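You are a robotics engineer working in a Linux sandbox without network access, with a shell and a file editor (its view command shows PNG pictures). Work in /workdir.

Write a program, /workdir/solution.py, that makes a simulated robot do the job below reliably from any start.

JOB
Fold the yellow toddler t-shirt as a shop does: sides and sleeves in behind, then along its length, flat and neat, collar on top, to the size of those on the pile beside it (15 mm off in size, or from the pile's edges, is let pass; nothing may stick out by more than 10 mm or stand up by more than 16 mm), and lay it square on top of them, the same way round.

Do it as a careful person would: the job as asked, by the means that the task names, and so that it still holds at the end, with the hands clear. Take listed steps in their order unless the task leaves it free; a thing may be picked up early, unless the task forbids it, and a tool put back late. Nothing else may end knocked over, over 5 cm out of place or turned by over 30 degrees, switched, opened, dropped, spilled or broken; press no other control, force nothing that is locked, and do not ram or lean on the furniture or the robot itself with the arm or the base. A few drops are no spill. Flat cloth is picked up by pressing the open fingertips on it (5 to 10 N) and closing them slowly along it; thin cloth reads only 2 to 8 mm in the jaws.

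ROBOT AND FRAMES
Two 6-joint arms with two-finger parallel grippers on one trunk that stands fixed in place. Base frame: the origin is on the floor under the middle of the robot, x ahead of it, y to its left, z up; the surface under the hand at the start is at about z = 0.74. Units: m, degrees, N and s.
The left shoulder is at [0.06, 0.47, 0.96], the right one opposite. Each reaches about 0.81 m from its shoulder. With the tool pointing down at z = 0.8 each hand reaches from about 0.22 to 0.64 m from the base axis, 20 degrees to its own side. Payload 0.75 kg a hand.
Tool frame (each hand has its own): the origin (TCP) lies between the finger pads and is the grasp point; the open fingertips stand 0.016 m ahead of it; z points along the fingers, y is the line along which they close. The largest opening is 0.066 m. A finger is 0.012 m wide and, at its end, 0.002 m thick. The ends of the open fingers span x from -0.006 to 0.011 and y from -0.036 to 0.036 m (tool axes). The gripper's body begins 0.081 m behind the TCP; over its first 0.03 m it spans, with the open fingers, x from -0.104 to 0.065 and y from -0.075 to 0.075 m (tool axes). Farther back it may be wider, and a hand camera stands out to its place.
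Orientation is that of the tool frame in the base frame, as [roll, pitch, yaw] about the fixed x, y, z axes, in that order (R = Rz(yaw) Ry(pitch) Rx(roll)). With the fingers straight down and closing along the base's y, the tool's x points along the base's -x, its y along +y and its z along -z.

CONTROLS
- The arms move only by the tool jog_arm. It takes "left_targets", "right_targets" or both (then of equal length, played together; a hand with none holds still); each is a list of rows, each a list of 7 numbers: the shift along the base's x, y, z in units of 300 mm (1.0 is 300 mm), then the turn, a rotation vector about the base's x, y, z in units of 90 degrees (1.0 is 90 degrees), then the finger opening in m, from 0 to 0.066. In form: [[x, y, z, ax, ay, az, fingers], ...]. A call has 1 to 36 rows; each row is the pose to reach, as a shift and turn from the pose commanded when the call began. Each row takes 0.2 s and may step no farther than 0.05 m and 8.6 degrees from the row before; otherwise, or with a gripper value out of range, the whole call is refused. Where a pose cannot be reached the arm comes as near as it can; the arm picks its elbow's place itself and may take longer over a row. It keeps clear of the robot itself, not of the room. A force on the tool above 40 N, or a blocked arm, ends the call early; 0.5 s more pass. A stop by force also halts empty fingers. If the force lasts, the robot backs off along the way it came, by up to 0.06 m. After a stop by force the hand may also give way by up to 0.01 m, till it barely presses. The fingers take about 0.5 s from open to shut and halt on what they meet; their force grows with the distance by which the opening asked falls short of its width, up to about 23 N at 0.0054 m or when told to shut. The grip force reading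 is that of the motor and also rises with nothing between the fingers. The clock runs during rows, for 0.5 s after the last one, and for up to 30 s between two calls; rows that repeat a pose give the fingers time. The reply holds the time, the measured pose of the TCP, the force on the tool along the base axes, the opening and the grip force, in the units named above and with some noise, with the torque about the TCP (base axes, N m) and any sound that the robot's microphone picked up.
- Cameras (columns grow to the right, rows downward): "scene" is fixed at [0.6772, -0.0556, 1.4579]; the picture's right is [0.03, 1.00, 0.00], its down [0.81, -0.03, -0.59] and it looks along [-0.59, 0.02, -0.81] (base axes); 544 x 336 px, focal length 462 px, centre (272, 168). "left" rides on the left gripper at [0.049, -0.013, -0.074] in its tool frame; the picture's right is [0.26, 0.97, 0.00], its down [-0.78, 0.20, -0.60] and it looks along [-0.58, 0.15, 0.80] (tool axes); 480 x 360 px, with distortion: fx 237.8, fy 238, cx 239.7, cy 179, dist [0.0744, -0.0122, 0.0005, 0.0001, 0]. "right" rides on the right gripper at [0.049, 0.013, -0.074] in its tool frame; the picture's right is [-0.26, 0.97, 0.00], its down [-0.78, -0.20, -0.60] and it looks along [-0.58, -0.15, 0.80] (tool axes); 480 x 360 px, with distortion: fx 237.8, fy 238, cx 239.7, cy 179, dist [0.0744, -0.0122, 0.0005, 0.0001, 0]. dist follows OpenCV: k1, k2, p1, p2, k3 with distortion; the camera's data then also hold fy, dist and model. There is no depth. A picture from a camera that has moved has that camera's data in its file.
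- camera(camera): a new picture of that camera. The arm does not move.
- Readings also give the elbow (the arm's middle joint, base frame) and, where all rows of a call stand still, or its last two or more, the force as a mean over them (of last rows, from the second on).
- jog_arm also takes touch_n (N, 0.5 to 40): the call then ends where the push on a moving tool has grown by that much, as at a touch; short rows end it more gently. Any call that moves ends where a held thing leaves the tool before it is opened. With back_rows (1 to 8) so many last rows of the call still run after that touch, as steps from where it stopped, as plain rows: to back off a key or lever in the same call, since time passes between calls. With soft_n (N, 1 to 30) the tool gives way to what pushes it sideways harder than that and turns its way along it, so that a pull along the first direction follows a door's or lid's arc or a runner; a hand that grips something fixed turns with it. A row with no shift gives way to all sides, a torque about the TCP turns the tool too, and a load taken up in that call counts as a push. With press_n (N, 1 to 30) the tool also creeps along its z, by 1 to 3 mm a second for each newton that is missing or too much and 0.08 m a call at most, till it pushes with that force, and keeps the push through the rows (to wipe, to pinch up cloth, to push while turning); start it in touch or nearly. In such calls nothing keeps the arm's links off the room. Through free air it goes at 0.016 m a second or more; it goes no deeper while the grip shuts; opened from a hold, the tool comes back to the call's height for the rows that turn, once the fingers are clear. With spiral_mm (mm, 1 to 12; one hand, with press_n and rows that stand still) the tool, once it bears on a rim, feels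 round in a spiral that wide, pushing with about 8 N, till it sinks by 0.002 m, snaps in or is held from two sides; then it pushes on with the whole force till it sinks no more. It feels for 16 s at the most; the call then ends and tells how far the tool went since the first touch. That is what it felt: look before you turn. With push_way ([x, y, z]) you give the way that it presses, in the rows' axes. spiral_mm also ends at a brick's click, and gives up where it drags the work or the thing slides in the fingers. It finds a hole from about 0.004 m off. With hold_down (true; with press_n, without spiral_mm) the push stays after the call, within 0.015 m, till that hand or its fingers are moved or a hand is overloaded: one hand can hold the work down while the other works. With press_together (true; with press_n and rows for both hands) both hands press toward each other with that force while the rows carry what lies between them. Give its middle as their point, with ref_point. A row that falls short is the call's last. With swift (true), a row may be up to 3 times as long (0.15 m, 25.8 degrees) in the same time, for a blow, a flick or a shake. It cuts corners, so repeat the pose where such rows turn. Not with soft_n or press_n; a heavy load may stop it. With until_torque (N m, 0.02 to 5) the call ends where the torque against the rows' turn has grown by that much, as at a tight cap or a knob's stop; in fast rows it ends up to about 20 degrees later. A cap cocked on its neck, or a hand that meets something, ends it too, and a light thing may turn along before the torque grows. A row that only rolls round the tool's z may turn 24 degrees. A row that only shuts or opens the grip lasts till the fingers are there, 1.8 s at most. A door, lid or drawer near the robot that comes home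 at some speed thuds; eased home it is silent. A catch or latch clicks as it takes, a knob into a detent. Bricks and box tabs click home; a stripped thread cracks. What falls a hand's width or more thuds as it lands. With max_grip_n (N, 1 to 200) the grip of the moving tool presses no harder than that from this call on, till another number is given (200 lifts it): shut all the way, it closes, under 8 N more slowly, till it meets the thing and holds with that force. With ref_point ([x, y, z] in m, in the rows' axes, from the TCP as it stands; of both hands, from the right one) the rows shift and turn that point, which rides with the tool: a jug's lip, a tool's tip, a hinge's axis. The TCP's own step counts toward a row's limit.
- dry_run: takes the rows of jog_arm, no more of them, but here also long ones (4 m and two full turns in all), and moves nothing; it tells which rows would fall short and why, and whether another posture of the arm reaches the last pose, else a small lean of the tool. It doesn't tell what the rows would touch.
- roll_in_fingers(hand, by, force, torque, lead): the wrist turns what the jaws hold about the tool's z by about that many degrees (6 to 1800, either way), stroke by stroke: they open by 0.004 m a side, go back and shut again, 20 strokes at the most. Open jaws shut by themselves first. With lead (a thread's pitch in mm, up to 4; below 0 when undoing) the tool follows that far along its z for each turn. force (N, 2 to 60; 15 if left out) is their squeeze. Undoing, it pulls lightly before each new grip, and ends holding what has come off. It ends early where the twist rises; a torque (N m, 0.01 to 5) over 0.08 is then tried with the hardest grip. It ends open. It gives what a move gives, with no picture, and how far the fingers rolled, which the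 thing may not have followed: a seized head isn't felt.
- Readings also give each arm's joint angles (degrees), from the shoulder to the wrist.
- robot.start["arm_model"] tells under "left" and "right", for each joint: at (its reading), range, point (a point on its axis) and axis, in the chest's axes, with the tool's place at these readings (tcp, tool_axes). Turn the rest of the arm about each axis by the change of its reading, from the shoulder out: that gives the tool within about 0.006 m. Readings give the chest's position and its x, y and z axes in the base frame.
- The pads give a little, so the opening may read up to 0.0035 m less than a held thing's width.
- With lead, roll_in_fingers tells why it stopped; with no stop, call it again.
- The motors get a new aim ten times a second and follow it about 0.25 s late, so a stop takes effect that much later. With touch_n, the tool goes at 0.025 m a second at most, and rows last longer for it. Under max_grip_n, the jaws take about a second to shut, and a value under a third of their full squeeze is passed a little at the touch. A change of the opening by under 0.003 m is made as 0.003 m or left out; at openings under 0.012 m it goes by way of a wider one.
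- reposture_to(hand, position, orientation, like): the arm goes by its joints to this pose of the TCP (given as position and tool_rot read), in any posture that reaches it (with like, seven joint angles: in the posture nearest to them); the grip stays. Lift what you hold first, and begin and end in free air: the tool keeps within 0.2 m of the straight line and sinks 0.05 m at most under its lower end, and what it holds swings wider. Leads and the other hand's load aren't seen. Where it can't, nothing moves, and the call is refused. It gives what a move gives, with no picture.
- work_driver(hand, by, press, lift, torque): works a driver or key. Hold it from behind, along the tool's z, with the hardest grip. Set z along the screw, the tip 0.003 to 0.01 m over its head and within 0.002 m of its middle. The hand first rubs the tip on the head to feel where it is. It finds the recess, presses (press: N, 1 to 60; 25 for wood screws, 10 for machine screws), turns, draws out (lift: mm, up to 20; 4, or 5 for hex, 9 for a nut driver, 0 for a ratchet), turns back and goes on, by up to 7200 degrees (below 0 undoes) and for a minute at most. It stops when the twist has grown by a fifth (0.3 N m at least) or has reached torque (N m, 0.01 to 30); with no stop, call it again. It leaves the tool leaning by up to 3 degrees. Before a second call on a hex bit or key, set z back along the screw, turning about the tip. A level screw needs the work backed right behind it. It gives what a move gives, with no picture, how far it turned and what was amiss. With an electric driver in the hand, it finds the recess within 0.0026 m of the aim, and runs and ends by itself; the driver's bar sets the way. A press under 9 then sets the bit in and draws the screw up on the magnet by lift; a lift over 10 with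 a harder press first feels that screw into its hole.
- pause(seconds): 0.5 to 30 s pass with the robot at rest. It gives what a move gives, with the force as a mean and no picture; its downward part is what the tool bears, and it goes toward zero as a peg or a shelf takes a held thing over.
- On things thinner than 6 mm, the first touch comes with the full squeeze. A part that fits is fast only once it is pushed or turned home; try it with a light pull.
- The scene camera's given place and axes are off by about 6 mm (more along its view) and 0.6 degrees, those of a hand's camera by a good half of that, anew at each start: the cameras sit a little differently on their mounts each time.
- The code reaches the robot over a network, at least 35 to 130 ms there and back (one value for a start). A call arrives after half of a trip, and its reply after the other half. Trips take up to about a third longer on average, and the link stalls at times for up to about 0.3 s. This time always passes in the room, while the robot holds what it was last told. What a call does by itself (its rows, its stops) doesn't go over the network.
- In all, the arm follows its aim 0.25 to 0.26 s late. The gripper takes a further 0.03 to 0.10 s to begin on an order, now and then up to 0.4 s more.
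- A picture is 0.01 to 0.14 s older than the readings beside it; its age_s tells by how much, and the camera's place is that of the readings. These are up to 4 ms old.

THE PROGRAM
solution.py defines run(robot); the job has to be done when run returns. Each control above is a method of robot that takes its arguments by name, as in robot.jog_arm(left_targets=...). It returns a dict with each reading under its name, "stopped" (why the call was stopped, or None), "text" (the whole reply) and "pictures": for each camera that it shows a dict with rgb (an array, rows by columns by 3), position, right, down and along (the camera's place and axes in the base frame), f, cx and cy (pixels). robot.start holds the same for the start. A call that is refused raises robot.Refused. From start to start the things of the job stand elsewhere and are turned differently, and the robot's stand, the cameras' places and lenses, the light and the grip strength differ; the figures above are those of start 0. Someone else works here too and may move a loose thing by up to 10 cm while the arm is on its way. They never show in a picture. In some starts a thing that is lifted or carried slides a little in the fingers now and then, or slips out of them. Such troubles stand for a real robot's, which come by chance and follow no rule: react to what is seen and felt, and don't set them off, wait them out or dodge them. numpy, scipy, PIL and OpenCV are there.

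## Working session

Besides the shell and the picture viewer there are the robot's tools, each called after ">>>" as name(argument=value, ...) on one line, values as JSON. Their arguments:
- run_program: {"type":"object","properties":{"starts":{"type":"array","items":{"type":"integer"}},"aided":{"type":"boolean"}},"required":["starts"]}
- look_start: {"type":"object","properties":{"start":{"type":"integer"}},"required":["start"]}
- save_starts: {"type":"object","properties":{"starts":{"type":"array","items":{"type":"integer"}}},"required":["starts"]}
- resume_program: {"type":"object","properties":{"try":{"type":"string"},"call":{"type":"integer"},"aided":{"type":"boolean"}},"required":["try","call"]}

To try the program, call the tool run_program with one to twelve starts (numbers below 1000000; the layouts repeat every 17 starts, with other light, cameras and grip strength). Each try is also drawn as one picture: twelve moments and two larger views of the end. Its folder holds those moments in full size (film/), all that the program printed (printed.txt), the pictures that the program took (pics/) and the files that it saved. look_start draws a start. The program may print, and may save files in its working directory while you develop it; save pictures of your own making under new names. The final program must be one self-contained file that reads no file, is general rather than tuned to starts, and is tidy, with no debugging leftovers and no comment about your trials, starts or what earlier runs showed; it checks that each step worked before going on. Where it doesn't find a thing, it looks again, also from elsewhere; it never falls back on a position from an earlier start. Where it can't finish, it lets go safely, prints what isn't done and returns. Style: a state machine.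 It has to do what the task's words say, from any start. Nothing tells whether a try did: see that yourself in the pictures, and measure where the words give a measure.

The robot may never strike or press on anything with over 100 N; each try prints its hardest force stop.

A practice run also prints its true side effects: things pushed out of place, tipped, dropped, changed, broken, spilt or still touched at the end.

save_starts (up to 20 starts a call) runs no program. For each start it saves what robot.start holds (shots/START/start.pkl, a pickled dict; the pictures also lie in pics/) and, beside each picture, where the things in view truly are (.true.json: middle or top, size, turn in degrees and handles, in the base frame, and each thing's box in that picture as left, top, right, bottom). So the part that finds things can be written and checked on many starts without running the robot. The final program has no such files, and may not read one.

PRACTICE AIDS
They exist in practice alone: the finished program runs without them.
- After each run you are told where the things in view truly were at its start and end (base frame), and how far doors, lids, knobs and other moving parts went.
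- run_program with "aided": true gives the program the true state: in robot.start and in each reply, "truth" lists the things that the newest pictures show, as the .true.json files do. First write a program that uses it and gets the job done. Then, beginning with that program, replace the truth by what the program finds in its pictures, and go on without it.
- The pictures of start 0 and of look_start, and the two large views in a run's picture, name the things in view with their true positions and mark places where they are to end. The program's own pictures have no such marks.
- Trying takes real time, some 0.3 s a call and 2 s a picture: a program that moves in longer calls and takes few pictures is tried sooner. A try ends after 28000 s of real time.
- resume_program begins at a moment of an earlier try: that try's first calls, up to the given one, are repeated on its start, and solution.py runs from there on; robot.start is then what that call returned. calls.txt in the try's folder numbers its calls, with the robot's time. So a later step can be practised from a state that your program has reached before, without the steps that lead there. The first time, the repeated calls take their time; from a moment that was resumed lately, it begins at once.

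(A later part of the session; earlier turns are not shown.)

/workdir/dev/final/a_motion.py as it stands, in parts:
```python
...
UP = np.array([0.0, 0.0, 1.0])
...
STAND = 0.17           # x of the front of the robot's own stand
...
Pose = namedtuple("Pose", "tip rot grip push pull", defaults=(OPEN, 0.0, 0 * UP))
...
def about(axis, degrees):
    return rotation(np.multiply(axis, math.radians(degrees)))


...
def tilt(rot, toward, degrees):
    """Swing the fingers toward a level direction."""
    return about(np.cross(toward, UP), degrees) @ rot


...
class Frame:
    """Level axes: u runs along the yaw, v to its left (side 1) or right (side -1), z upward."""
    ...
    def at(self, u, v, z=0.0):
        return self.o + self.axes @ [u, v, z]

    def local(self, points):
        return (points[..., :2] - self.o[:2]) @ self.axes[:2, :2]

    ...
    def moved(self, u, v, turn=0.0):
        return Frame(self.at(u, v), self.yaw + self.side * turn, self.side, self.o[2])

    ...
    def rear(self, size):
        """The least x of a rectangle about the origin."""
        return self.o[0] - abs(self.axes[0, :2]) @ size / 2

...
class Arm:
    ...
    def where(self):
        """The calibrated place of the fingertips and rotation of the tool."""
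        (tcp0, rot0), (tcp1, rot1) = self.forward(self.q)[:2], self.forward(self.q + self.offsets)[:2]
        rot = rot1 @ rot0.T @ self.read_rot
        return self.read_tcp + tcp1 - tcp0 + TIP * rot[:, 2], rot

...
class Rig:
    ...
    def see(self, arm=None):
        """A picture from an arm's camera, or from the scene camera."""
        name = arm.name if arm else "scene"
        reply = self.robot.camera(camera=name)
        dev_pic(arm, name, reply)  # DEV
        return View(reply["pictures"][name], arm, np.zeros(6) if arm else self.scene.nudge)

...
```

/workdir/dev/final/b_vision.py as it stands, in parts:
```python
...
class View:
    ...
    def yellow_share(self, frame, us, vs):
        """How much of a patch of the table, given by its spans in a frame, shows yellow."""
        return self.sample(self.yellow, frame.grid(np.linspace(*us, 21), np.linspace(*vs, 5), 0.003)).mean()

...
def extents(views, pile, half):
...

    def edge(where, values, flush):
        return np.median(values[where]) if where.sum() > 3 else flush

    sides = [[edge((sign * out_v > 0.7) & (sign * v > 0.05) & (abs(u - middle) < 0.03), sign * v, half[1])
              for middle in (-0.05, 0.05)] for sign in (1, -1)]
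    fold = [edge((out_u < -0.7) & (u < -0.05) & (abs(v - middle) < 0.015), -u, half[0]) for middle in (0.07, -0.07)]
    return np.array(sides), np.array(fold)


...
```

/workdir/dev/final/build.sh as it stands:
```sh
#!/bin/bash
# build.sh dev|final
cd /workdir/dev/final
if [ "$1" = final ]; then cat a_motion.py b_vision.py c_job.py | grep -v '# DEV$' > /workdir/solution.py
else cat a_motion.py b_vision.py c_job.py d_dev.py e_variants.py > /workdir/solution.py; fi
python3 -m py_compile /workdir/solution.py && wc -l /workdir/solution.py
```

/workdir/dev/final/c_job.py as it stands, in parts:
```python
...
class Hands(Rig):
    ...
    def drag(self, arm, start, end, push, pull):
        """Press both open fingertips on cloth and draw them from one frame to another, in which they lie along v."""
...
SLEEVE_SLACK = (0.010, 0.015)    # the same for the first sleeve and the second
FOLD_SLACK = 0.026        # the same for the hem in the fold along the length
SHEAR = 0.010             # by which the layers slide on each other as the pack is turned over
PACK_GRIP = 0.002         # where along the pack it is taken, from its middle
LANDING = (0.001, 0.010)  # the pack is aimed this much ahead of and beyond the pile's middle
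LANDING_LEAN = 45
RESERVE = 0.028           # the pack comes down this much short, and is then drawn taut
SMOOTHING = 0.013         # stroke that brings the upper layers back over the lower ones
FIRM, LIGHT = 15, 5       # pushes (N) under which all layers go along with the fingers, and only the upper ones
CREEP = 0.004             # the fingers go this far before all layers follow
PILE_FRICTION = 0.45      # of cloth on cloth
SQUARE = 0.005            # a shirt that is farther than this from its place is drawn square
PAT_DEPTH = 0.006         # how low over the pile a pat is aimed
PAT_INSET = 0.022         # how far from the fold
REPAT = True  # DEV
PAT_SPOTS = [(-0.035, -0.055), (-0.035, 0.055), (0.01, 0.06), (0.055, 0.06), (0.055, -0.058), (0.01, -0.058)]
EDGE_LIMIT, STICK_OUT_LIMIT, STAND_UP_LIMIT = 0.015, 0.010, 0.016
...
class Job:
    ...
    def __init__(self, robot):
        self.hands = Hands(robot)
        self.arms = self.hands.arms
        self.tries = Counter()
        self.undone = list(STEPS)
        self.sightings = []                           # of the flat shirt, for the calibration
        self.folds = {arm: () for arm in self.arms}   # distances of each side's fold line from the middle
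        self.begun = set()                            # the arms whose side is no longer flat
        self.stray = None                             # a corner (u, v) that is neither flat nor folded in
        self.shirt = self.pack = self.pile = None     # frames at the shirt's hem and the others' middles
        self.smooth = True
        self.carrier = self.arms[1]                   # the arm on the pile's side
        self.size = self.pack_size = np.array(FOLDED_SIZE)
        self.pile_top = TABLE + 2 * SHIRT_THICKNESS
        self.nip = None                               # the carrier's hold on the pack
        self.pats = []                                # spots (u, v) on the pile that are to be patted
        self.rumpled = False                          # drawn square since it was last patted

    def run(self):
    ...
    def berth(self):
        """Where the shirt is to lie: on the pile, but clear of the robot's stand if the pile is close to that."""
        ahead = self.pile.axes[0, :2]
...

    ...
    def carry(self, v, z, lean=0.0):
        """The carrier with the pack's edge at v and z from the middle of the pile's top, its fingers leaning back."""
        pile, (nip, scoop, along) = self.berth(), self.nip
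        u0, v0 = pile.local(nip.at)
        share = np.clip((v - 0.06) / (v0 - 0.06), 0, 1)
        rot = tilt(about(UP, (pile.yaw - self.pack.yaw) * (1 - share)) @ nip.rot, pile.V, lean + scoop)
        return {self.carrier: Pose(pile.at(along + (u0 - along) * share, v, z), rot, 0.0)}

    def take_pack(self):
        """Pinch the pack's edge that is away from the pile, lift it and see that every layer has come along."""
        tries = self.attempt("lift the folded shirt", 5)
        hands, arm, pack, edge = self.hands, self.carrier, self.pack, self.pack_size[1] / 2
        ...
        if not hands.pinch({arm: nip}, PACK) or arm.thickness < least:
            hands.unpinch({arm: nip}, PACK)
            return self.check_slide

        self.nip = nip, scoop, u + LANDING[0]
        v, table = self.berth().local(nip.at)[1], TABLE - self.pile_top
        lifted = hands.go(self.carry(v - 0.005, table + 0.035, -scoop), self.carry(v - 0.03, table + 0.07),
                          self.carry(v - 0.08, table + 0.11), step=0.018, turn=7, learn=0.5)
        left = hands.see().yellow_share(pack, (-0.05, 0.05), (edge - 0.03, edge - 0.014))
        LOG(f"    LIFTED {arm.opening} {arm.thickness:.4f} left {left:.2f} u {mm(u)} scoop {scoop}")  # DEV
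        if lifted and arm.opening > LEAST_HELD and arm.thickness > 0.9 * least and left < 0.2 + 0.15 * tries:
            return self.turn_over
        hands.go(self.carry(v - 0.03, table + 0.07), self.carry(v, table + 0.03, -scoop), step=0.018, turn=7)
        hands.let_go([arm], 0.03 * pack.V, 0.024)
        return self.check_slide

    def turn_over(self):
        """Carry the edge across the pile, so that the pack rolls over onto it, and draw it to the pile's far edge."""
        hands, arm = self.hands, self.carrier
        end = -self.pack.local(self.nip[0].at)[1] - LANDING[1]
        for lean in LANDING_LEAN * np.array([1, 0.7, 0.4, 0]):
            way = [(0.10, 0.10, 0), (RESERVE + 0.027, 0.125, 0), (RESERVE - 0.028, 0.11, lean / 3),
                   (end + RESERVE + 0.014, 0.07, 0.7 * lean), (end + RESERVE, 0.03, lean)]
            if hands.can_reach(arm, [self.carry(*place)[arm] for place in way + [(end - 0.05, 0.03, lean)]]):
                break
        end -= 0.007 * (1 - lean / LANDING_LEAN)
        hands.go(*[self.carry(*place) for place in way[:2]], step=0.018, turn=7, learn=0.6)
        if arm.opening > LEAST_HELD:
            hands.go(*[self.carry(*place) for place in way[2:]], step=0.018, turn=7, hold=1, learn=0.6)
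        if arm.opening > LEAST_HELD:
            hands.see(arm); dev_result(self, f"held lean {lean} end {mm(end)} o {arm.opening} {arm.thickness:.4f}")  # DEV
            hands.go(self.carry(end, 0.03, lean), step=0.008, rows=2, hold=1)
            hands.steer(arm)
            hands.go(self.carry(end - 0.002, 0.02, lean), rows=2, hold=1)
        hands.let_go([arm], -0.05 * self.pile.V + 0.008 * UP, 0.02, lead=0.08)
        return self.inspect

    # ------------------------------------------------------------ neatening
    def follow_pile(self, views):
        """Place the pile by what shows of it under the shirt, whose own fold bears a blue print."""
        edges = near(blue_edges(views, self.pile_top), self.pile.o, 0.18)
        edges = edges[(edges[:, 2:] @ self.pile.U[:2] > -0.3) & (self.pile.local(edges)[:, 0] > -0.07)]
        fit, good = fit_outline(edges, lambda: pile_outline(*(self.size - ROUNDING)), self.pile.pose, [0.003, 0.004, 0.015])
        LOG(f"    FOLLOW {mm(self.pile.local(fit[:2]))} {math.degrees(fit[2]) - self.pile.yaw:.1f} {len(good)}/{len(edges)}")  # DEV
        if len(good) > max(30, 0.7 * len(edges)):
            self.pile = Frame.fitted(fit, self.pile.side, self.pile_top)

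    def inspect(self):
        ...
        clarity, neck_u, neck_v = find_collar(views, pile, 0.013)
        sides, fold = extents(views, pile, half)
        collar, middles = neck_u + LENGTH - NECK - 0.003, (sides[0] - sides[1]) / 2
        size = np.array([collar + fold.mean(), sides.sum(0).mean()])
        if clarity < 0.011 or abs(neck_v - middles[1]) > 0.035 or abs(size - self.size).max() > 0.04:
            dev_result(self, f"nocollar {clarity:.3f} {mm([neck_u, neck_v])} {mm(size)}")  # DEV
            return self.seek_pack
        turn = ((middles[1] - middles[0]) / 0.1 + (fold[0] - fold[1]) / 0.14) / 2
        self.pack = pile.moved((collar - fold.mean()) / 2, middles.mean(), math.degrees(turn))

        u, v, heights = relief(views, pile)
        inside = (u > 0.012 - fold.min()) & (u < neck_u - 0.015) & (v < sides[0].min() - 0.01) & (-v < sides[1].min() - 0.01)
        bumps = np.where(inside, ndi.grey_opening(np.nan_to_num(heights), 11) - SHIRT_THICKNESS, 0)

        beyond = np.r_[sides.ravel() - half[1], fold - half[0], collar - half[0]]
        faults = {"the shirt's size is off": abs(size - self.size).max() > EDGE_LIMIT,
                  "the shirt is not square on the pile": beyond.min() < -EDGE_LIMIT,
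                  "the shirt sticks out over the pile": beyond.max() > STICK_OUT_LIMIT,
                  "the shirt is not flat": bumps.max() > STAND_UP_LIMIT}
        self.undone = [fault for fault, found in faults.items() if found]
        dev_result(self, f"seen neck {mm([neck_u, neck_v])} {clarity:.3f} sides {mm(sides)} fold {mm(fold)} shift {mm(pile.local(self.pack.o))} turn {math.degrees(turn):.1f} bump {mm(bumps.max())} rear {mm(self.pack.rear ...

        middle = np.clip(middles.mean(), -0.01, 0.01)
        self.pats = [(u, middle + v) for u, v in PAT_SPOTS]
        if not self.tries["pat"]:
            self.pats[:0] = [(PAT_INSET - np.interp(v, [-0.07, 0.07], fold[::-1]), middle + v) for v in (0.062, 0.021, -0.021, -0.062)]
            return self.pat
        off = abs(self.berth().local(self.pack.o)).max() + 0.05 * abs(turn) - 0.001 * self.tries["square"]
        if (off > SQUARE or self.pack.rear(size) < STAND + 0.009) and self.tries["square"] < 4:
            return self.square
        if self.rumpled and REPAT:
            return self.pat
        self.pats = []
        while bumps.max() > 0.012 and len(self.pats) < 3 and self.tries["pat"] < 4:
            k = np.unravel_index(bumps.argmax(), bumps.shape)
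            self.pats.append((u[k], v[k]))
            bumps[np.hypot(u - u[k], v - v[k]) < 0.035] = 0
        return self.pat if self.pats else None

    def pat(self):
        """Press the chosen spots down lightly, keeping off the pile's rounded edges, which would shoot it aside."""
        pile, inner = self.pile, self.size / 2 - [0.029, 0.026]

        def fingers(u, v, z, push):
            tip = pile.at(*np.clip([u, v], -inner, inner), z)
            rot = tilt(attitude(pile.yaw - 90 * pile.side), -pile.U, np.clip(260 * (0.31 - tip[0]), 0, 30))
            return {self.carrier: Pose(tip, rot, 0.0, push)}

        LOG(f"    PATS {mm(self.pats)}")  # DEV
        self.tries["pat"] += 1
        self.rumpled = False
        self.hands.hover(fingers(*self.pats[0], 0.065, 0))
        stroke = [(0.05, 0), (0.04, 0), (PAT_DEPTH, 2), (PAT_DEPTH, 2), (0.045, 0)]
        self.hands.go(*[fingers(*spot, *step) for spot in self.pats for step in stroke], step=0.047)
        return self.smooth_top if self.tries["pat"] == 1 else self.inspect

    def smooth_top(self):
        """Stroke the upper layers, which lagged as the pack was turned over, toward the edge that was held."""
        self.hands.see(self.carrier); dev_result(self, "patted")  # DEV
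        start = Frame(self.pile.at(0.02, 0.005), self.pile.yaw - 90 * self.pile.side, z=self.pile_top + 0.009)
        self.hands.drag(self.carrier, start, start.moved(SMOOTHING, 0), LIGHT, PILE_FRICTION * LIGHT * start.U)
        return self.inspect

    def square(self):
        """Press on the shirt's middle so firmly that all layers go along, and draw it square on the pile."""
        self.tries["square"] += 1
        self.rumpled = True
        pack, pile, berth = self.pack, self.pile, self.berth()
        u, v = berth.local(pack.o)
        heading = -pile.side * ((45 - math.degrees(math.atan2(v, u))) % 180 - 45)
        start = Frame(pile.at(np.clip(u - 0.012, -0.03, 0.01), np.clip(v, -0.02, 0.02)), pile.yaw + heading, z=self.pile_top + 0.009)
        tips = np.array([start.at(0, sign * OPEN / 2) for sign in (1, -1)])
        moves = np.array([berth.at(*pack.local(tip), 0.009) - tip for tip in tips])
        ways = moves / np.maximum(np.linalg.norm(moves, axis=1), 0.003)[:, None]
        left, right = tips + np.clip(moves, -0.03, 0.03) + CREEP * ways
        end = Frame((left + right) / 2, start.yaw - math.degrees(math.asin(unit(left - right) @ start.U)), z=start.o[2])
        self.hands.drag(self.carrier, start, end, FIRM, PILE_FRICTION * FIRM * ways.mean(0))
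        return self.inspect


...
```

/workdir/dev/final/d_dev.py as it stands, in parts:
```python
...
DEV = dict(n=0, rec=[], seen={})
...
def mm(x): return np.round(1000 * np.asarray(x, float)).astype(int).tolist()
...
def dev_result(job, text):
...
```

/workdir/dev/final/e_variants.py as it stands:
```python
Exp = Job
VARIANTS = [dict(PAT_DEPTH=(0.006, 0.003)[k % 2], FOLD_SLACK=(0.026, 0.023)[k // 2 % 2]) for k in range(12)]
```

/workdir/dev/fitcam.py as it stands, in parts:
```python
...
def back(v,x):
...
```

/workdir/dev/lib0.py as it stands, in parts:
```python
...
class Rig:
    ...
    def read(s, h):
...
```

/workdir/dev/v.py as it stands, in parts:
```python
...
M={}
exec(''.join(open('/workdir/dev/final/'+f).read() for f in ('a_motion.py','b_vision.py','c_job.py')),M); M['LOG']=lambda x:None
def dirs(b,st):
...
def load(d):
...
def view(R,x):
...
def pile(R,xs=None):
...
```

View /tmp/a.png

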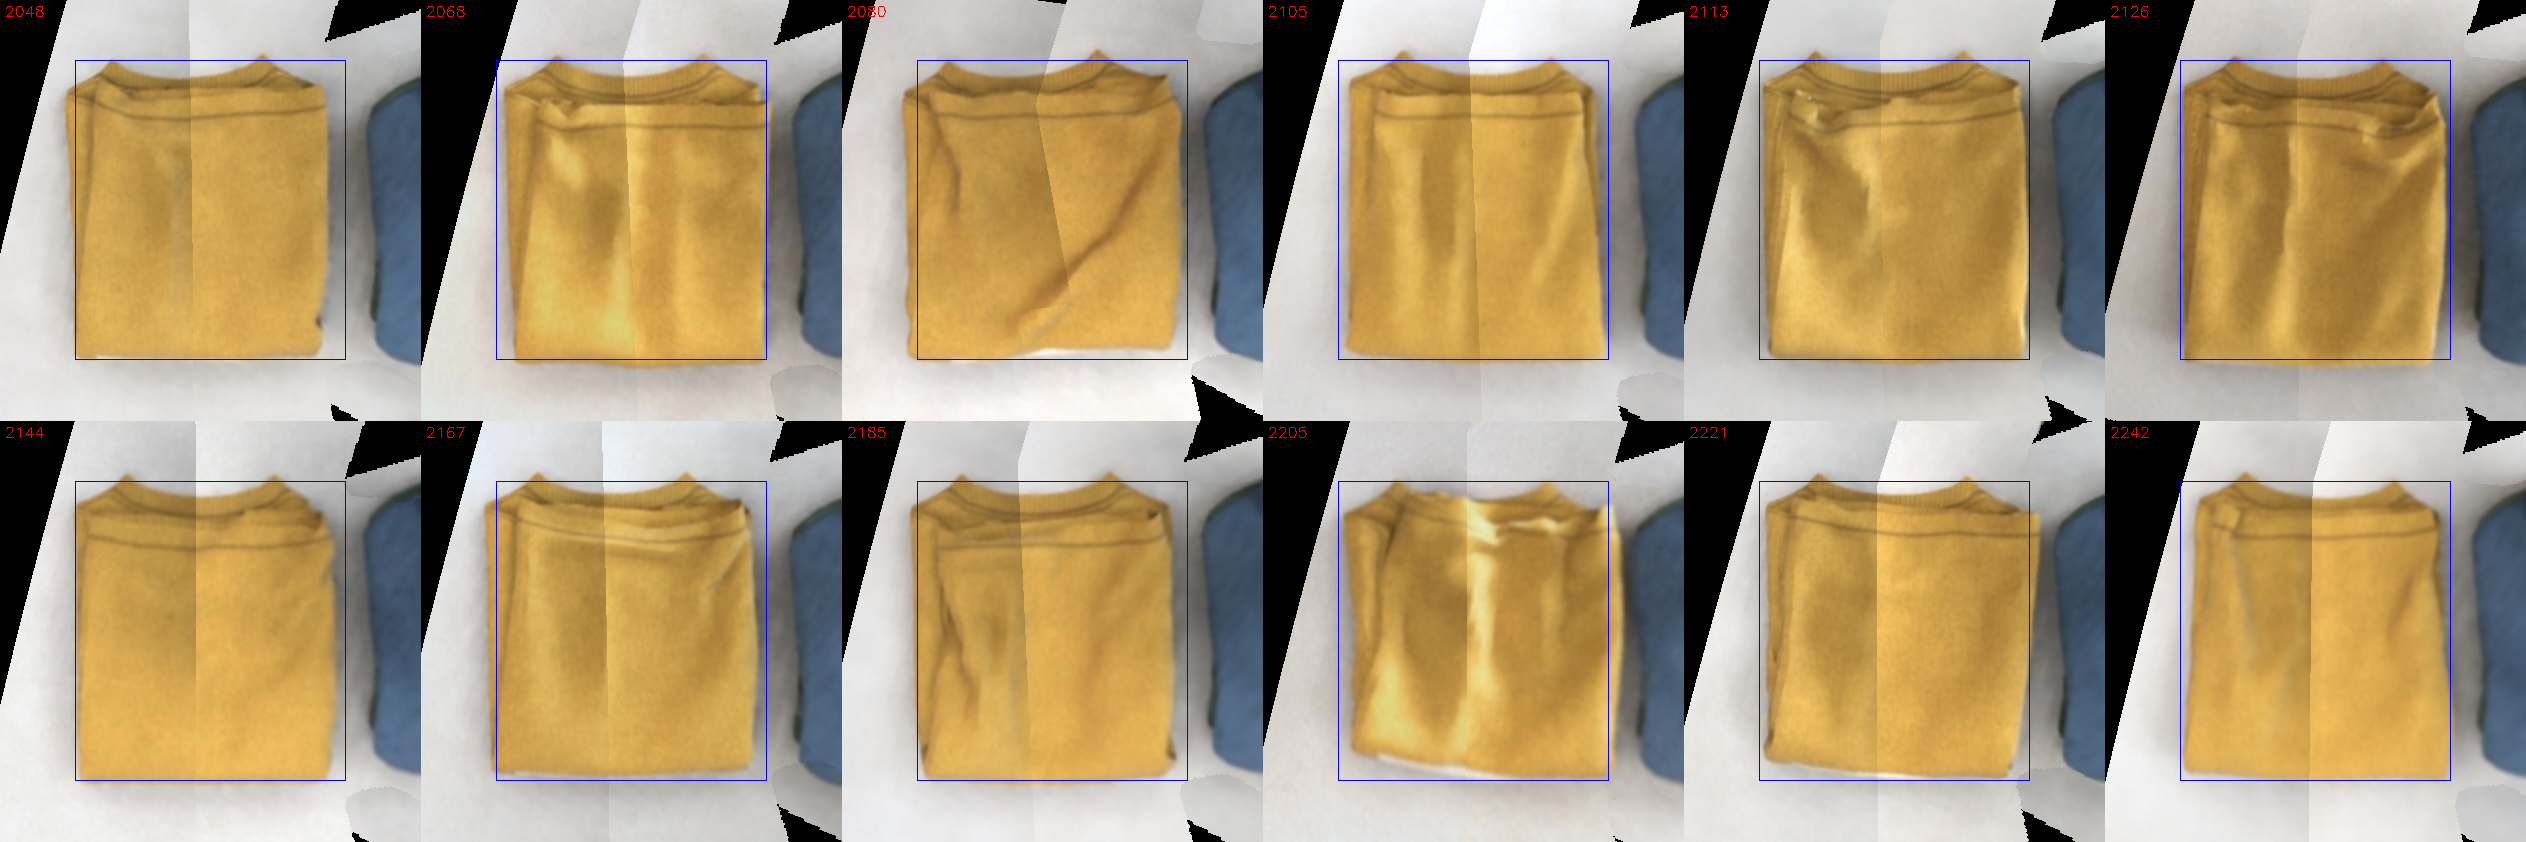

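```bash
cd /workdir/dev/final; cp c_job.py /tmp/c_job_020.py; cp b_vision.py /tmp/b_020.py; python3 - <<'E'
def sub(f,a,b):
    t=open(f).read(); assert t.count(a)==1,(t.count(a),a); open(f,'w').write(t.replace(a,b))
f='b_vision.py'
sub(f,'''    def edge(where, values, flush):
        return np.median(values[where]) if where.sum() > 3 else flush

    sides = [[edge((sign * out_v > 0.7) & (sign * v > 0.05) & (abs(u - middle) < 0.03), sign * v, half[1])
              for middle in (-0.05, 0.05)] for sign in (1, -1)]
    fold = [edge((out_u < -0.7) & (u < -0.05) & (abs(v - middle) < 0.015), -u, half[0]) for middle in (0.07, -0.07)]
    return np.array(sides), np.array(fold)
''','''    def edge(where, values, share, flush):
        return np.quantile(values[where], share) if where.sum() > 3 else flush

    sides = np.array([[edge((sign * out_v > 0.7) & (sign * v > 0.05) & (abs(u - middle) < 0.03), sign * v, 0.5, half[1])
                       for middle in (-0.05, 0.05)] for sign in (1, -1)])
    # The print runs over the middle of the fold, so only its corners are yellow.
    fold = [edge((out_u < -0.7) & (u < -0.05) & (sign * v > side - 0.03), -u, 0.8, half[0]) for sign, side in zip((1, -1), sides[:, 0])]
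    return sides, np.array(fold)
''')
f='c_job.py'
sub(f,'''SMOOTHING = 0.013         # stroke that brings the upper layers back over the lower ones
''','''LAG = 0.004               # upper layers that lie farther than this beside the lower ones are stroked back
''')
sub(f,'LANDING = (0.001, 0.010)','LANDING = (0.001, 0.008)')
sub(f,'FOLD_SLACK = 0.026 ','FOLD_SLACK = 0.025 ')
sub(f,'REPAT = True  # DEV\n','')
sub(f,'''        self.rumpled = False                          # drawn square since it was last patted
''','''        self.lag = 0.0                                # how far (v) the upper layers lie beside the lower ones
        self.rumpled = False                          # drawn square since it was last patted
''')
sub(f,'''        """The carrier with the pack's edge at v and z from the middle of the pile's top, its fingers leaning back."""
        pile, (nip, scoop, along) = self.berth(), self.nip
        u0, v0 = pile.local(nip.at)
        share = np.clip((v - 0.06) / (v0 - 0.06), 0, 1)
        rot = tilt(about(UP, (pile.yaw - self.pack.yaw) * (1 - share)) @ nip.rot, pile.V, lean + scoop)
        return {self.carrier: Pose(pile.at(along + (u0 - along) * share, v, z), rot, 0.0)}
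''','''        """The carrier with the pack's edge at v and z from the middle of the pile's top, its fingers leaning back.
        On the way the hand turns as the pile lies, and gives up most of a lean that it needed to reach the pack."""
        pile, (nip, scoop, along) = self.berth(), self.nip
        u0, v0 = pile.local(nip.at)
        share = np.clip((v0 - v) / (v0 - 0.06), 0, 1)
        outward = math.degrees(math.asin(nip.rot[:, 2] @ self.pack.U))
        rot = tilt(nip.rot, self.pack.U, share * (np.clip(outward, -20, 20) - outward))
        rot = tilt(about(UP, share * (pile.yaw - self.pack.yaw)) @ rot, pile.V, lean + scoop)
        return {self.carrier: Pose(pile.at(u0 + share * (along - u0), v, z), rot, 0.0)}
''')
sub(f,'''        left = hands.see().yellow_share(pack, (-0.05, 0.05), (edge - 0.03, edge - 0.014))
''','''        unhidden = pack.local(hands.scene.c)[1] > 0
        left = hands.see().yellow_share(pack, (-0.05, 0.05), (edge - 0.03, edge - 0.014)) if unhidden else 0.0
''')
sub(f,'if len(good) > max(30, 0.7 * len(edges)):','if len(good) > max(18, 0.7 * len(edges)):')
sub(f,'''        self.pack = pile.moved((collar - fold.mean()) / 2, middles.mean(), math.degrees(turn))
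''','''        self.pack = pile.moved((collar - fold.mean()) / 2, middles.mean(), math.degrees(turn))
        self.lag = neck_v - middles[1] - 0.002
''')
sub(f,'turn {math.degrees(turn):.1f} bump {mm(bumps.max())} rear','turn {math.degrees(turn):.1f} bump {mm(bumps.max())} lag {mm(self.lag)} rear')
sub(f,'''        off = abs(self.berth().local(self.pack.o)).max() + 0.05 * abs(turn) - 0.001 * self.tries["square"]
        if (off > SQUARE or self.pack.rear(size) < STAND + 0.009) and self.tries["square"] < 4:
            return self.square
        if self.rumpled and REPAT:
            return self.pat
        self.pats = []
        while bumps.max() > 0.012 and len(self.pats) < 3 and self.tries["pat"] < 4:
''','''        if abs(self.lag) > LAG + 0.002 * self.tries["smooth"] and self.tries["smooth"] < 3:
            return self.smooth_top
        if self.tries["square"] == 5:
            return None
        off = abs(self.berth().local(self.pack.o)).max() + 0.05 * abs(turn) - 0.001 * self.tries["square"]
        if off > SQUARE or self.pack.rear(size) < STAND + 0.009:
            return self.square
        if self.rumpled:
            return self.pat
        self.pats = []
        while bumps.max() > 0.012 and len(self.pats) < 3 and self.tries["pat"] < 4:
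''')
sub(f,'''        return self.smooth_top if self.tries["pat"] == 1 else self.inspect
''','''        return self.inspect
''')
sub(f,'''        """Stroke the upper layers, which lagged as the pack was turned over, toward the edge that was held."""
        self.hands.see(self.carrier); dev_result(self, "patted")  # DEV
        start = Frame(self.pile.at(0.02, 0.005), self.pile.yaw - 90 * self.pile.side, z=self.pile_top + 0.009)
        self.hands.drag(self.carrier, start, start.moved(SMOOTHING, 0), LIGHT, PILE_FRICTION * LIGHT * start.U)
''','''        """Stroke the upper layers, which slid as the pack was turned over, back over the lower ones."""
        self.tries["smooth"] += 1
        way, stroke = np.sign(self.lag), min(1.3 * abs(self.lag), 0.017) + 0.003
        start = Frame(self.pile.at(0.02, way * stroke / 2), self.pile.yaw - 90 * self.pile.side, z=self.pile_top + 0.009)
        self.hands.drag(self.carrier, start, start.moved(way * stroke, 0), LIGHT, way * PILE_FRICTION * LIGHT * start.U)
''')
sub(f,'''        heading = -pile.side * ((45 - math.degrees(math.atan2(v, u))) % 180 - 45)
        start = Frame(pile.at(np.clip(u - 0.012, -0.03, 0.01), np.clip(v, -0.02, 0.02)), pile.yaw + heading, z=self.pile_top + 0.009)
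''','''        heading = -pile.side * ((45 - pile.side * pile.yaw - math.degrees(math.atan2(v, u))) % 180 - 45)
        start = Frame(pile.at(np.clip(u - 0.012, -0.03, 0.01), np.clip(v, -0.02, 0.02)), heading, z=self.pile_top + 0.009)
''')
open('e_variants.py','w').write('Exp = Job\nVARIANTS = [dict(PAT_DEPTH=(0.006, 0.008)[k % 2]) for k in range(12)]\n')
E
./build.sh dev; cd ..; cat > foldtest.py <<'E'
from v import *
for d in dirs(sys.argv[1],sys.argv[2]):
    R=load(d); xs=[x for x in R['rec'] if x['tag'].endswith('inspect')]; out=[]
    for g in range(0,min(len(xs),30),5):
        T=pile(R,xs[g:g+5]); s,f=M['extents']([view(R,x) for x in xs[g:g+5]],T,np.array([.0995,.09]))
        c=sorted([T.local(np.array(q)) for q in xs[g+4]['truth']['yellow']['corners']],key=lambda q:q[0])[:2]; c.sort(key=lambda q:-q[1])
        out.append(f"{np.round(1000*f).astype(int)}/{[round(-1000*q[0]) for q in c]}")
    print(d[-4:],' '.join(out))
E
python3 foldtest.py 020 all
```

```text
1460 /workdir/solution.py
2048 [86 89]/[80, 77] [89 81]/[83, 90] [92 86]/[87, 93] [92 87]/[86, 93]
2068 [97 97]/[100, 72] [107 104]/[107, 101] [102 105]/[105, 103] [103 104]/[105, 102] [102 104]/[103, 101]
2080 [ 94 102]/[95, 92] [ 98 103]/[98, 103] [ 96 102]/[96, 103] [ 96 103]/[96, 104]
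2105 [96 98]/[91, 83] [98 98]/[91, 95] [105 101]/[100, 97] [105 102]/[100, 97]
2113 [101  92]/[97, 68] [102 102]/[99, 93] [102 103]/[99, 93] [101 102]/[98, 92] [101 103]/[98, 95] [100 103]/[96, 93]
2126 [ 90 104]/[86, 92] [107 120]/[102, 116] [109 108]/[103, 102] [108 108]/[102, 101]
2144 [88 98]/[93, 89] [ 94 102]/[97, 105] [ 95 104]/[100, 104] [91 97]/[95, 94] [90 96]/[95, 98]
2167 [101  81]/[95, 79] [108  91]/[103, 92] [101  87]/[95, 93] [101  86]/[96, 92] [101  85]/[96, 92] [102  83]/[97, 89]
2185 [89 90]/[93, 93] [93 97]/[100, 102] [101  93]/[101, 98] [99 89]/[95, 94] [96 91]/[95, 95] [97 90]/[96, 95]
2205 [97 88]/[95, 81] [98 90]/[95, 85] [98 93]/[96, 87] [99 94]/[96, 88] [99 94]/[97, 89] [98 92]/[96, 87]
2221 [96 93]/[92, 71] [100  99]/[97, 95] [100 100]/[97, 96]
2242 [107 108]/[106, 80] [112 102]/[111, 96] [101 105]/[99, 97] [100 104]/[99, 97]
```

```bash
cd /workdir/dev; for s in 6 8; do timeout 280 python3 mock2.py $s 2>&1 | tail -4; grep "==" /tmp/mock/start$s/log.txt | tr '\n' ' '; grep -E "RESULT|IK miss" /tmp/mock/start$s/log.txt | cut -c1-200 | tail -5; done; python3 -c "print([2244+17*k+l for k,l in enumerate([6,6,8,8,11,14,12,9,15,7,0,16])])"
```

```text
The shirt lies folded on the pile.
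done, sim time 219.8 unused []
== survey == measure_pile == stage == locate == stage == fold_hem == fold_sleeve == check_side == fold_hem == fold_sleeve == check_side == fold_length == check_pack == seek_pile == slide == check_slide == take_pack == turn_over == inspect == pat == inspect == smooth_top == inspect == smooth_top == inspect == smooth_top == inspect     RESULT seen neck [86, 11] 0.038 sides [[88, 89], [93, 93]] fold [95, 97] shift [1, -2] turn -0.4 bump 0 lag 11 rear 396 []
    RESULT seen neck [86, 11] 0.038 sides [[88, 88], [93, 93]] fold [95, 97] shift [1, -2] turn -0.4 bump 0 lag 11 rear 396 []
    RESULT seen neck [86, 11] 0.038 sides [[88, 88], [93, 93]] fold [95, 97] shift [1, -2] turn -0.4 bump 0 lag 11 rear 395 []
    RESULT seen neck [86, 11] 0.038 sides [[88, 88], [93, 93]] fold [95, 97] shift [1, -2] turn -0.5 bump 0 lag 11 rear 395 []
    RESULT seen neck [86, 11] 0.038 sides [[88, 88], [93, 93]] fold [95, 97] shift [1, -2] turn -0.5 bump 0 lag 11 rear 395 []
The shirt lies folded on the pile.
done, sim time 315.4 unused []
== survey == measure_pile == stage == locate == stage == fold_hem == fold_sleeve == check_side == fold_hem == fold_sleeve == check_side == fold_length == check_pack == seek_pile == slide == check_slide == take_pack == turn_over == inspect == pat == inspect == smooth_top == inspect == smooth_top == inspect == smooth_top == inspect == square == inspect == square == inspect == square == inspect == square == inspect == square == inspect     RESULT seen neck [87, 11] 0.038 sides [[88, 89], [93, 93]] fold [95, 97] shift [1, -2] turn -0.4 bump 0 lag 11 rear 167 []
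    RESULT seen neck [87, 11] 0.038 sides [[88, 89], [93, 93]] fold [95, 97] shift [1, -2] turn -0.4 bump 0 lag 11 rear 167 []
    RESULT seen neck [87, 11] 0.038 sides [[88, 89], [93, 93]] fold [95, 97] shift [1, -2] turn -0.4 bump 0 lag 11 rear 167 []
    RESULT seen neck [87, 11] 0.038 sides [[88, 89], [93, 93]] fold [95, 97] shift [1, -2] turn -0.4 bump 0 lag 11 rear 167 []
    RESULT seen neck [87, 11] 0.038 sides [[88, 89], [93, 93]] fold [95, 97] shift [1, -2] turn -0.4 bump 0 lag 11 rear 167 []
[2250, 2267, 2286, 2303, 2323, 2343, 2358, 2372, 2395, 2404, 2414, 2447]
```

>>> run_program(starts=[2250,2267,2286,2303,2323,2343,2358,2372,2395,2404,2414,2447], aided=true)

```text
start 2250: the program ran to its end; ended at 316 s after 256 calls; force stops 0; side effects: none; picture: runs/021_start2250/film.png
truly, at the start (base frame, m): yellow toddler t-shirt middle [0.458, 0.035, 0.742], its own corners (two of the hem, then the upper outer ends) [[0.218, -0.048, 0.742], [0.308, 0.239, 0.743], [0.624, 0.224, 0.743], [0.487, -0.215, 0.743]], the middle of its top edge [0.631, -0.019, 0.742], 100% lying open; folded blue t-shirt middle [0.516, -0.366, 0.77], turned -107.0 degrees; folded green t-shirt middle [0.516, -0.375, 0.75], turned -110.0 degrees
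truly, at the end (base frame, m): yellow toddler t-shirt middle [0.505, -0.363, 0.791], its own corners (two of the hem, then the upper outer ends) [[0.613, -0.333, 0.79], [0.573, -0.399, 0.789], [0.534, -0.322, 0.794], [0.515, -0.419, 0.791]], the middle of its top edge [0.6, -0.386, 0.786], 28% lying open; folded blue t-shirt middle [0.516, -0.367, 0.77], turned -107.0 degrees; folded green t-shirt middle [0.516, -0.375, 0.75], turned -110.0 degrees
The shirt lies folded on the pile.

start 2267: the program ran to its end; ended at 311 s after 275 calls; force stops 1, the hardest at 40 N; side effects: none; picture: runs/021_start2267/film.png
truly, at the start (base frame, m): yellow toddler t-shirt middle [0.458, 0.035, 0.742], its own corners (two of the hem, then the upper outer ends) [[0.218, -0.048, 0.742], [0.308, 0.239, 0.743], [0.624, 0.224, 0.743], [0.487, -0.215, 0.743]], the middle of its top edge [0.631, -0.019, 0.742], 100% lying open; folded blue t-shirt middle [0.516, -0.366, 0.77], turned -107.0 degrees
truly, at the end (base frame, m): yellow toddler t-shirt middle [0.505, -0.355, 0.79], its own corners (two of the hem, then the upper outer ends) [[0.621, -0.319, 0.789], [0.584, -0.423, 0.791], [0.523, -0.332, 0.79], [0.518, -0.386, 0.785]], the middle of its top edge [0.592, -0.397, 0.788], 30% lying open; folded blue t-shirt middle [0.516, -0.367, 0.77], turned -107.0 degrees; folded green t-shirt middle [0.516, -0.375, 0.75], turned -110.0 degrees
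Not done: the shirt sticks out over the pile.

start 2286: the program ran to its end; ended at 350 s after 280 calls; force stops 0; side effects: none; picture: runs/021_start2286/film.png
truly, at the start (base frame, m): yellow toddler t-shirt middle [0.421, 0.048, 0.742], its own corners (two of the hem, then the upper outer ends) [[0.266, -0.153, 0.742], [0.182, 0.136, 0.743], [0.453, 0.298, 0.743], [0.582, -0.145, 0.743]], the middle of its top edge [0.594, 0.099, 0.742], 100% lying open; folded blue t-shirt middle [0.298, -0.39, 0.77], turned -118.0 degrees; folded green t-shirt middle [0.295, -0.398, 0.75], turned -121.0 degrees
truly, at the end (base frame, m): yellow toddler t-shirt middle [0.301, -0.38, 0.79], its own corners (two of the hem, then the upper outer ends) [[0.413, -0.369, 0.788], [0.358, -0.456, 0.79], [0.345, -0.359, 0.79], [0.324, -0.406, 0.786]], the middle of its top edge [0.379, -0.442, 0.787], 31% lying open; folded blue t-shirt middle [0.298, -0.391, 0.77], turned -118.0 degrees; folded green t-shirt middle [0.295, -0.398, 0.75], turned -121.0 degrees
Not done: the shirt sticks out over the pile.

start 2303: the program ran to its end; ended at 387 s after 300 calls; force stops 0; side effects: wj tee is still touched; picture: runs/021_start2303/film.png
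truly, at the start (base frame, m): yellow toddler t-shirt middle [0.421, 0.048, 0.742], its own corners (two of the hem, then the upper outer ends) [[0.266, -0.153, 0.742], [0.182, 0.136, 0.743], [0.453, 0.298, 0.743], [0.582, -0.145, 0.743]], the middle of its top edge [0.594, 0.099, 0.742], 100% lying open; folded blue t-shirt middle [0.298, -0.39, 0.77], turned -118.0 degrees; folded green t-shirt middle [0.295, -0.398, 0.75], turned -121.0 degrees
truly, at the end (base frame, m): yellow toddler t-shirt middle [0.294, -0.38, 0.789], its own corners (two of the hem, then the upper outer ends) [[0.42, -0.357, 0.783], [0.34, -0.459, 0.79], [0.321, -0.372, 0.79], [0.321, -0.411, 0.786]], the middle of its top edge [0.363, -0.452, 0.786], 32% lying open; folded blue t-shirt middle [0.296, -0.394, 0.77], turned -118.0 degrees; folded green t-shirt middle [0.295, -0.398, 0.75], turned -121.0 degrees
Not done: the shirt's size is off; the shirt is not square on the pile; the shirt sticks out over the pile.

start 2323: the program ran to its end; ended at 240 s after 179 calls; force stops 0; side effects: none; picture: runs/021_start2323/film.png
truly, at the start (base frame, m): yellow toddler t-shirt middle [0.486, -0.068, 0.742], its own corners (two of the hem, then the upper outer ends) [[0.288, -0.227, 0.742], [0.274, 0.074, 0.743], [0.577, 0.167, 0.743], [0.597, -0.293, 0.743]], the middle of its top edge [0.666, -0.06, 0.742], 100% lying open; folded blue t-shirt middle [0.48, -0.498, 0.77], turned -118.0 degrees; folded green t-shirt middle [0.478, -0.506, 0.75], turned -120.0 degrees
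truly, at the end (base frame, m): yellow toddler t-shirt middle [0.47, -0.485, 0.791], its own corners (two of the hem, then the upper outer ends) [[0.572, -0.486, 0.79], [0.524, -0.551, 0.787], [0.513, -0.466, 0.792], [0.477, -0.529, 0.79]], the middle of its top edge [0.556, -0.534, 0.782], 30% lying open; folded blue t-shirt middle [0.483, -0.498, 0.77], turned -118.0 degrees; folded green t-shirt middle [0.478, -0.506, 0.75], turned -120.0 degrees
The shirt lies folded on the pile.

start 2343: the program ran to its end; ended at 276 s after 223 calls; force stops 0; side effects: none; picture: runs/021_start2343/film.png
truly, at the start (base frame, m): yellow toddler t-shirt middle [0.496, 0.034, 0.742], its own corners (two of the hem, then the upper outer ends) [[0.255, -0.047, 0.742], [0.348, 0.24, 0.742], [0.664, 0.222, 0.743], [0.522, -0.217, 0.743]], the middle of its top edge [0.668, -0.022, 0.742], 100% lying open; folded blue t-shirt middle [0.518, -0.357, 0.77], turned -91.0 degrees; folded green t-shirt middle [0.524, -0.364, 0.75], turned -93.0 degrees
truly, at the end (base frame, m): yellow toddler t-shirt middle [0.506, -0.352, 0.791], its own corners (two of the hem, then the upper outer ends) [[0.606, -0.296, 0.79], [0.599, -0.382, 0.791], [0.523, -0.307, 0.794], [0.531, -0.391, 0.79]], the middle of its top edge [0.599, -0.352, 0.788], 28% lying open; folded blue t-shirt middle [0.518, -0.358, 0.77], turned -91.0 degrees; folded green t-shirt middle [0.524, -0.364, 0.75], turned -93.0 degrees
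Not done: the shirt sticks out over the pile.

start 2358: the program ran to its end; ended at 194 s after 145 calls; force stops 0; side effects: none; picture: runs/021_start2358/film.png
truly, at the start (base frame, m): yellow toddler t-shirt middle [0.461, 0.031, 0.742], its own corners (two of the hem, then the upper outer ends) [[0.254, -0.117, 0.742], [0.258, 0.184, 0.742], [0.565, 0.26, 0.743], [0.559, -0.201, 0.743]], the middle of its top edge [0.641, 0.029, 0.742], 100% lying open; folded blue t-shirt middle [0.379, -0.396, 0.77], turned -117.0 degrees; folded green t-shirt middle [0.376, -0.405, 0.75], turned -120.0 degrees
truly, at the end (base frame, m): yellow toddler t-shirt middle [0.366, -0.389, 0.791], its own corners (two of the hem, then the upper outer ends) [[0.471, -0.395, 0.79], [0.43, -0.454, 0.796], [0.41, -0.358, 0.794], [0.362, -0.433, 0.793]], the middle of its top edge [0.45, -0.437, 0.788], 28% lying open; folded blue t-shirt middle [0.38, -0.396, 0.77], turned -117.0 degrees; folded green t-shirt middle [0.378, -0.404, 0.75], turned -120.0 degrees
The shirt lies folded on the pile.

start 2372: the program ran to its end; ended at 326 s after 283 calls; force stops 0; side effects: none; picture: runs/021_start2372/film.png
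truly, at the start (base frame, m): yellow toddler t-shirt middle [0.445, 0.024, 0.742], its own corners (two of the hem, then the upper outer ends) [[0.23, -0.113, 0.742], [0.251, 0.188, 0.742], [0.561, 0.246, 0.743], [0.53, -0.213, 0.743]], the middle of its top edge [0.624, 0.011, 0.742], 100% lying open; folded blue t-shirt middle [0.484, -0.399, 0.77], turned -100.0 degrees; folded green t-shirt middle [0.488, -0.406, 0.75], turned -102.0 degrees
truly, at the end (base frame, m): yellow toddler t-shirt middle [0.478, -0.396, 0.791], its own corners (two of the hem, then the upper outer ends) [[0.581, -0.356, 0.791], [0.56, -0.437, 0.793], [0.505, -0.373, 0.79], [0.501, -0.418, 0.786]], the middle of its top edge [0.567, -0.413, 0.803], 29% lying open; folded green t-shirt middle [0.488, -0.406, 0.75], turned -102.0 degrees
The shirt lies folded on the pile.

start 2395: the program ran to its end; ended at 266 s after 217 calls; force stops 0; side effects: none; picture: runs/021_start2395/film.png
truly, at the start (base frame, m): yellow toddler t-shirt middle [0.412, -0.064, 0.742], its own corners (two of the hem, then the upper outer ends) [[0.208, -0.216, 0.742], [0.206, 0.086, 0.742], [0.512, 0.167, 0.743], [0.513, -0.29, 0.742]], the middle of its top edge [0.592, -0.063, 0.742], 100% lying open; folded blue t-shirt middle [0.518, -0.367, 0.772], turned -71.0 degrees; folded green t-shirt middle [0.525, -0.366, 0.751], turned -74.0 degrees
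truly, at the end (base frame, m): yellow toddler t-shirt middle [0.507, -0.372, 0.791], its own corners (two of the hem, then the upper outer ends) [[0.583, -0.319, 0.789], [0.605, -0.369, 0.786], [0.514, -0.32, 0.794], [0.535, -0.418, 0.79]], the middle of its top edge [0.6, -0.335, 0.783], 28% lying open; folded blue t-shirt middle [0.518, -0.367, 0.77], turned -72.0 degrees; folded green t-shirt middle [0.525, -0.366, 0.75], turned -74.0 degrees
The shirt lies folded on the pile.

start 2404: the program ran to its end; ended at 299 s after 246 calls; force stops 0; side effects: none; picture: runs/021_start2404/film.png
truly, at the start (base frame, m): yellow toddler t-shirt middle [0.411, 0.018, 0.742], its own corners (two of the hem, then the upper outer ends) [[0.202, -0.127, 0.742], [0.21, 0.174, 0.742], [0.518, 0.245, 0.743], [0.506, -0.215, 0.743]], the middle of its top edge [0.591, 0.013, 0.742], 100% lying open; folded blue t-shirt middle [0.337, -0.364, 0.77], turned -73.0 degrees; folded green t-shirt middle [0.345, -0.364, 0.75], turned -75.0 degrees
truly, at the end (base frame, m): yellow toddler t-shirt middle [0.328, -0.363, 0.791], its own corners (two of the hem, then the upper outer ends) [[0.403, -0.296, 0.79], [0.417, -0.365, 0.795], [0.34, -0.309, 0.794], [0.364, -0.406, 0.79]], the middle of its top edge [0.417, -0.336, 0.788], 27% lying open; folded blue t-shirt middle [0.338, -0.364, 0.77], turned -73.0 degrees; folded green t-shirt middle [0.345, -0.364, 0.75], turned -75.0 degrees
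The shirt lies folded on the pile.

start 2414: the program ran to its end; ended at 233 s after 172 calls; force stops 0; side effects: none; picture: runs/021_start2414/film.png
truly, at the start (base frame, m): yellow toddler t-shirt middle [0.416, 0.019, 0.742], its own corners (two of the hem, then the upper outer ends) [[0.245, -0.169, 0.742], [0.185, 0.126, 0.743], [0.469, 0.265, 0.743], [0.56, -0.187, 0.743]], the middle of its top edge [0.592, 0.055, 0.742], 100% lying open; folded blue t-shirt middle [0.438, -0.461, 0.77], turned -94.0 degrees; folded green t-shirt middle [0.443, -0.468, 0.75], turned -96.0 degrees
truly, at the end (base frame, m): yellow toddler t-shirt middle [0.424, -0.458, 0.791], its own corners (two of the hem, then the upper outer ends) [[0.525, -0.413, 0.791], [0.506, -0.501, 0.787], [0.452, -0.423, 0.789], [0.442, -0.497, 0.79]], the middle of its top edge [0.52, -0.466, 0.787], 29% lying open; folded blue t-shirt middle [0.438, -0.461, 0.77], turned -94.0 degrees; folded green t-shirt middle [0.443, -0.468, 0.75], turned -96.0 degrees
The shirt lies folded on the pile.

start 2447: the program ran to its end; ended at 316 s after 269 calls; force stops 0; side effects: none; picture: runs/021_start2447/film.png
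truly, at the start (base frame, m): yellow toddler t-shirt middle [0.472, -0.039, 0.742], its own corners (two of the hem, then the upper outer ends) [[0.272, -0.196, 0.742], [0.262, 0.104, 0.743], [0.565, 0.195, 0.743], [0.581, -0.265, 0.743]], the middle of its top edge [0.652, -0.033, 0.742], 100% lying open; folded blue t-shirt middle [0.413, -0.443, 0.77], turned -100.0 degrees; folded green t-shirt middle [0.416, -0.451, 0.75], turned -103.0 degrees
truly, at the end (base frame, m): yellow toddler t-shirt middle [0.409, -0.433, 0.791], its own corners (two of the hem, then the upper outer ends) [[0.512, -0.352, 0.771], [0.482, -0.486, 0.791], [0.437, -0.414, 0.79], [0.447, -0.43, 0.786]], the middle of its top edge [0.5, -0.458, 0.8], 30% lying open; folded green t-shirt middle [0.416, -0.451, 0.75], turned -103.0 degrees
Not done: the shirt sticks out over the pile; the shirt is not flat.
```

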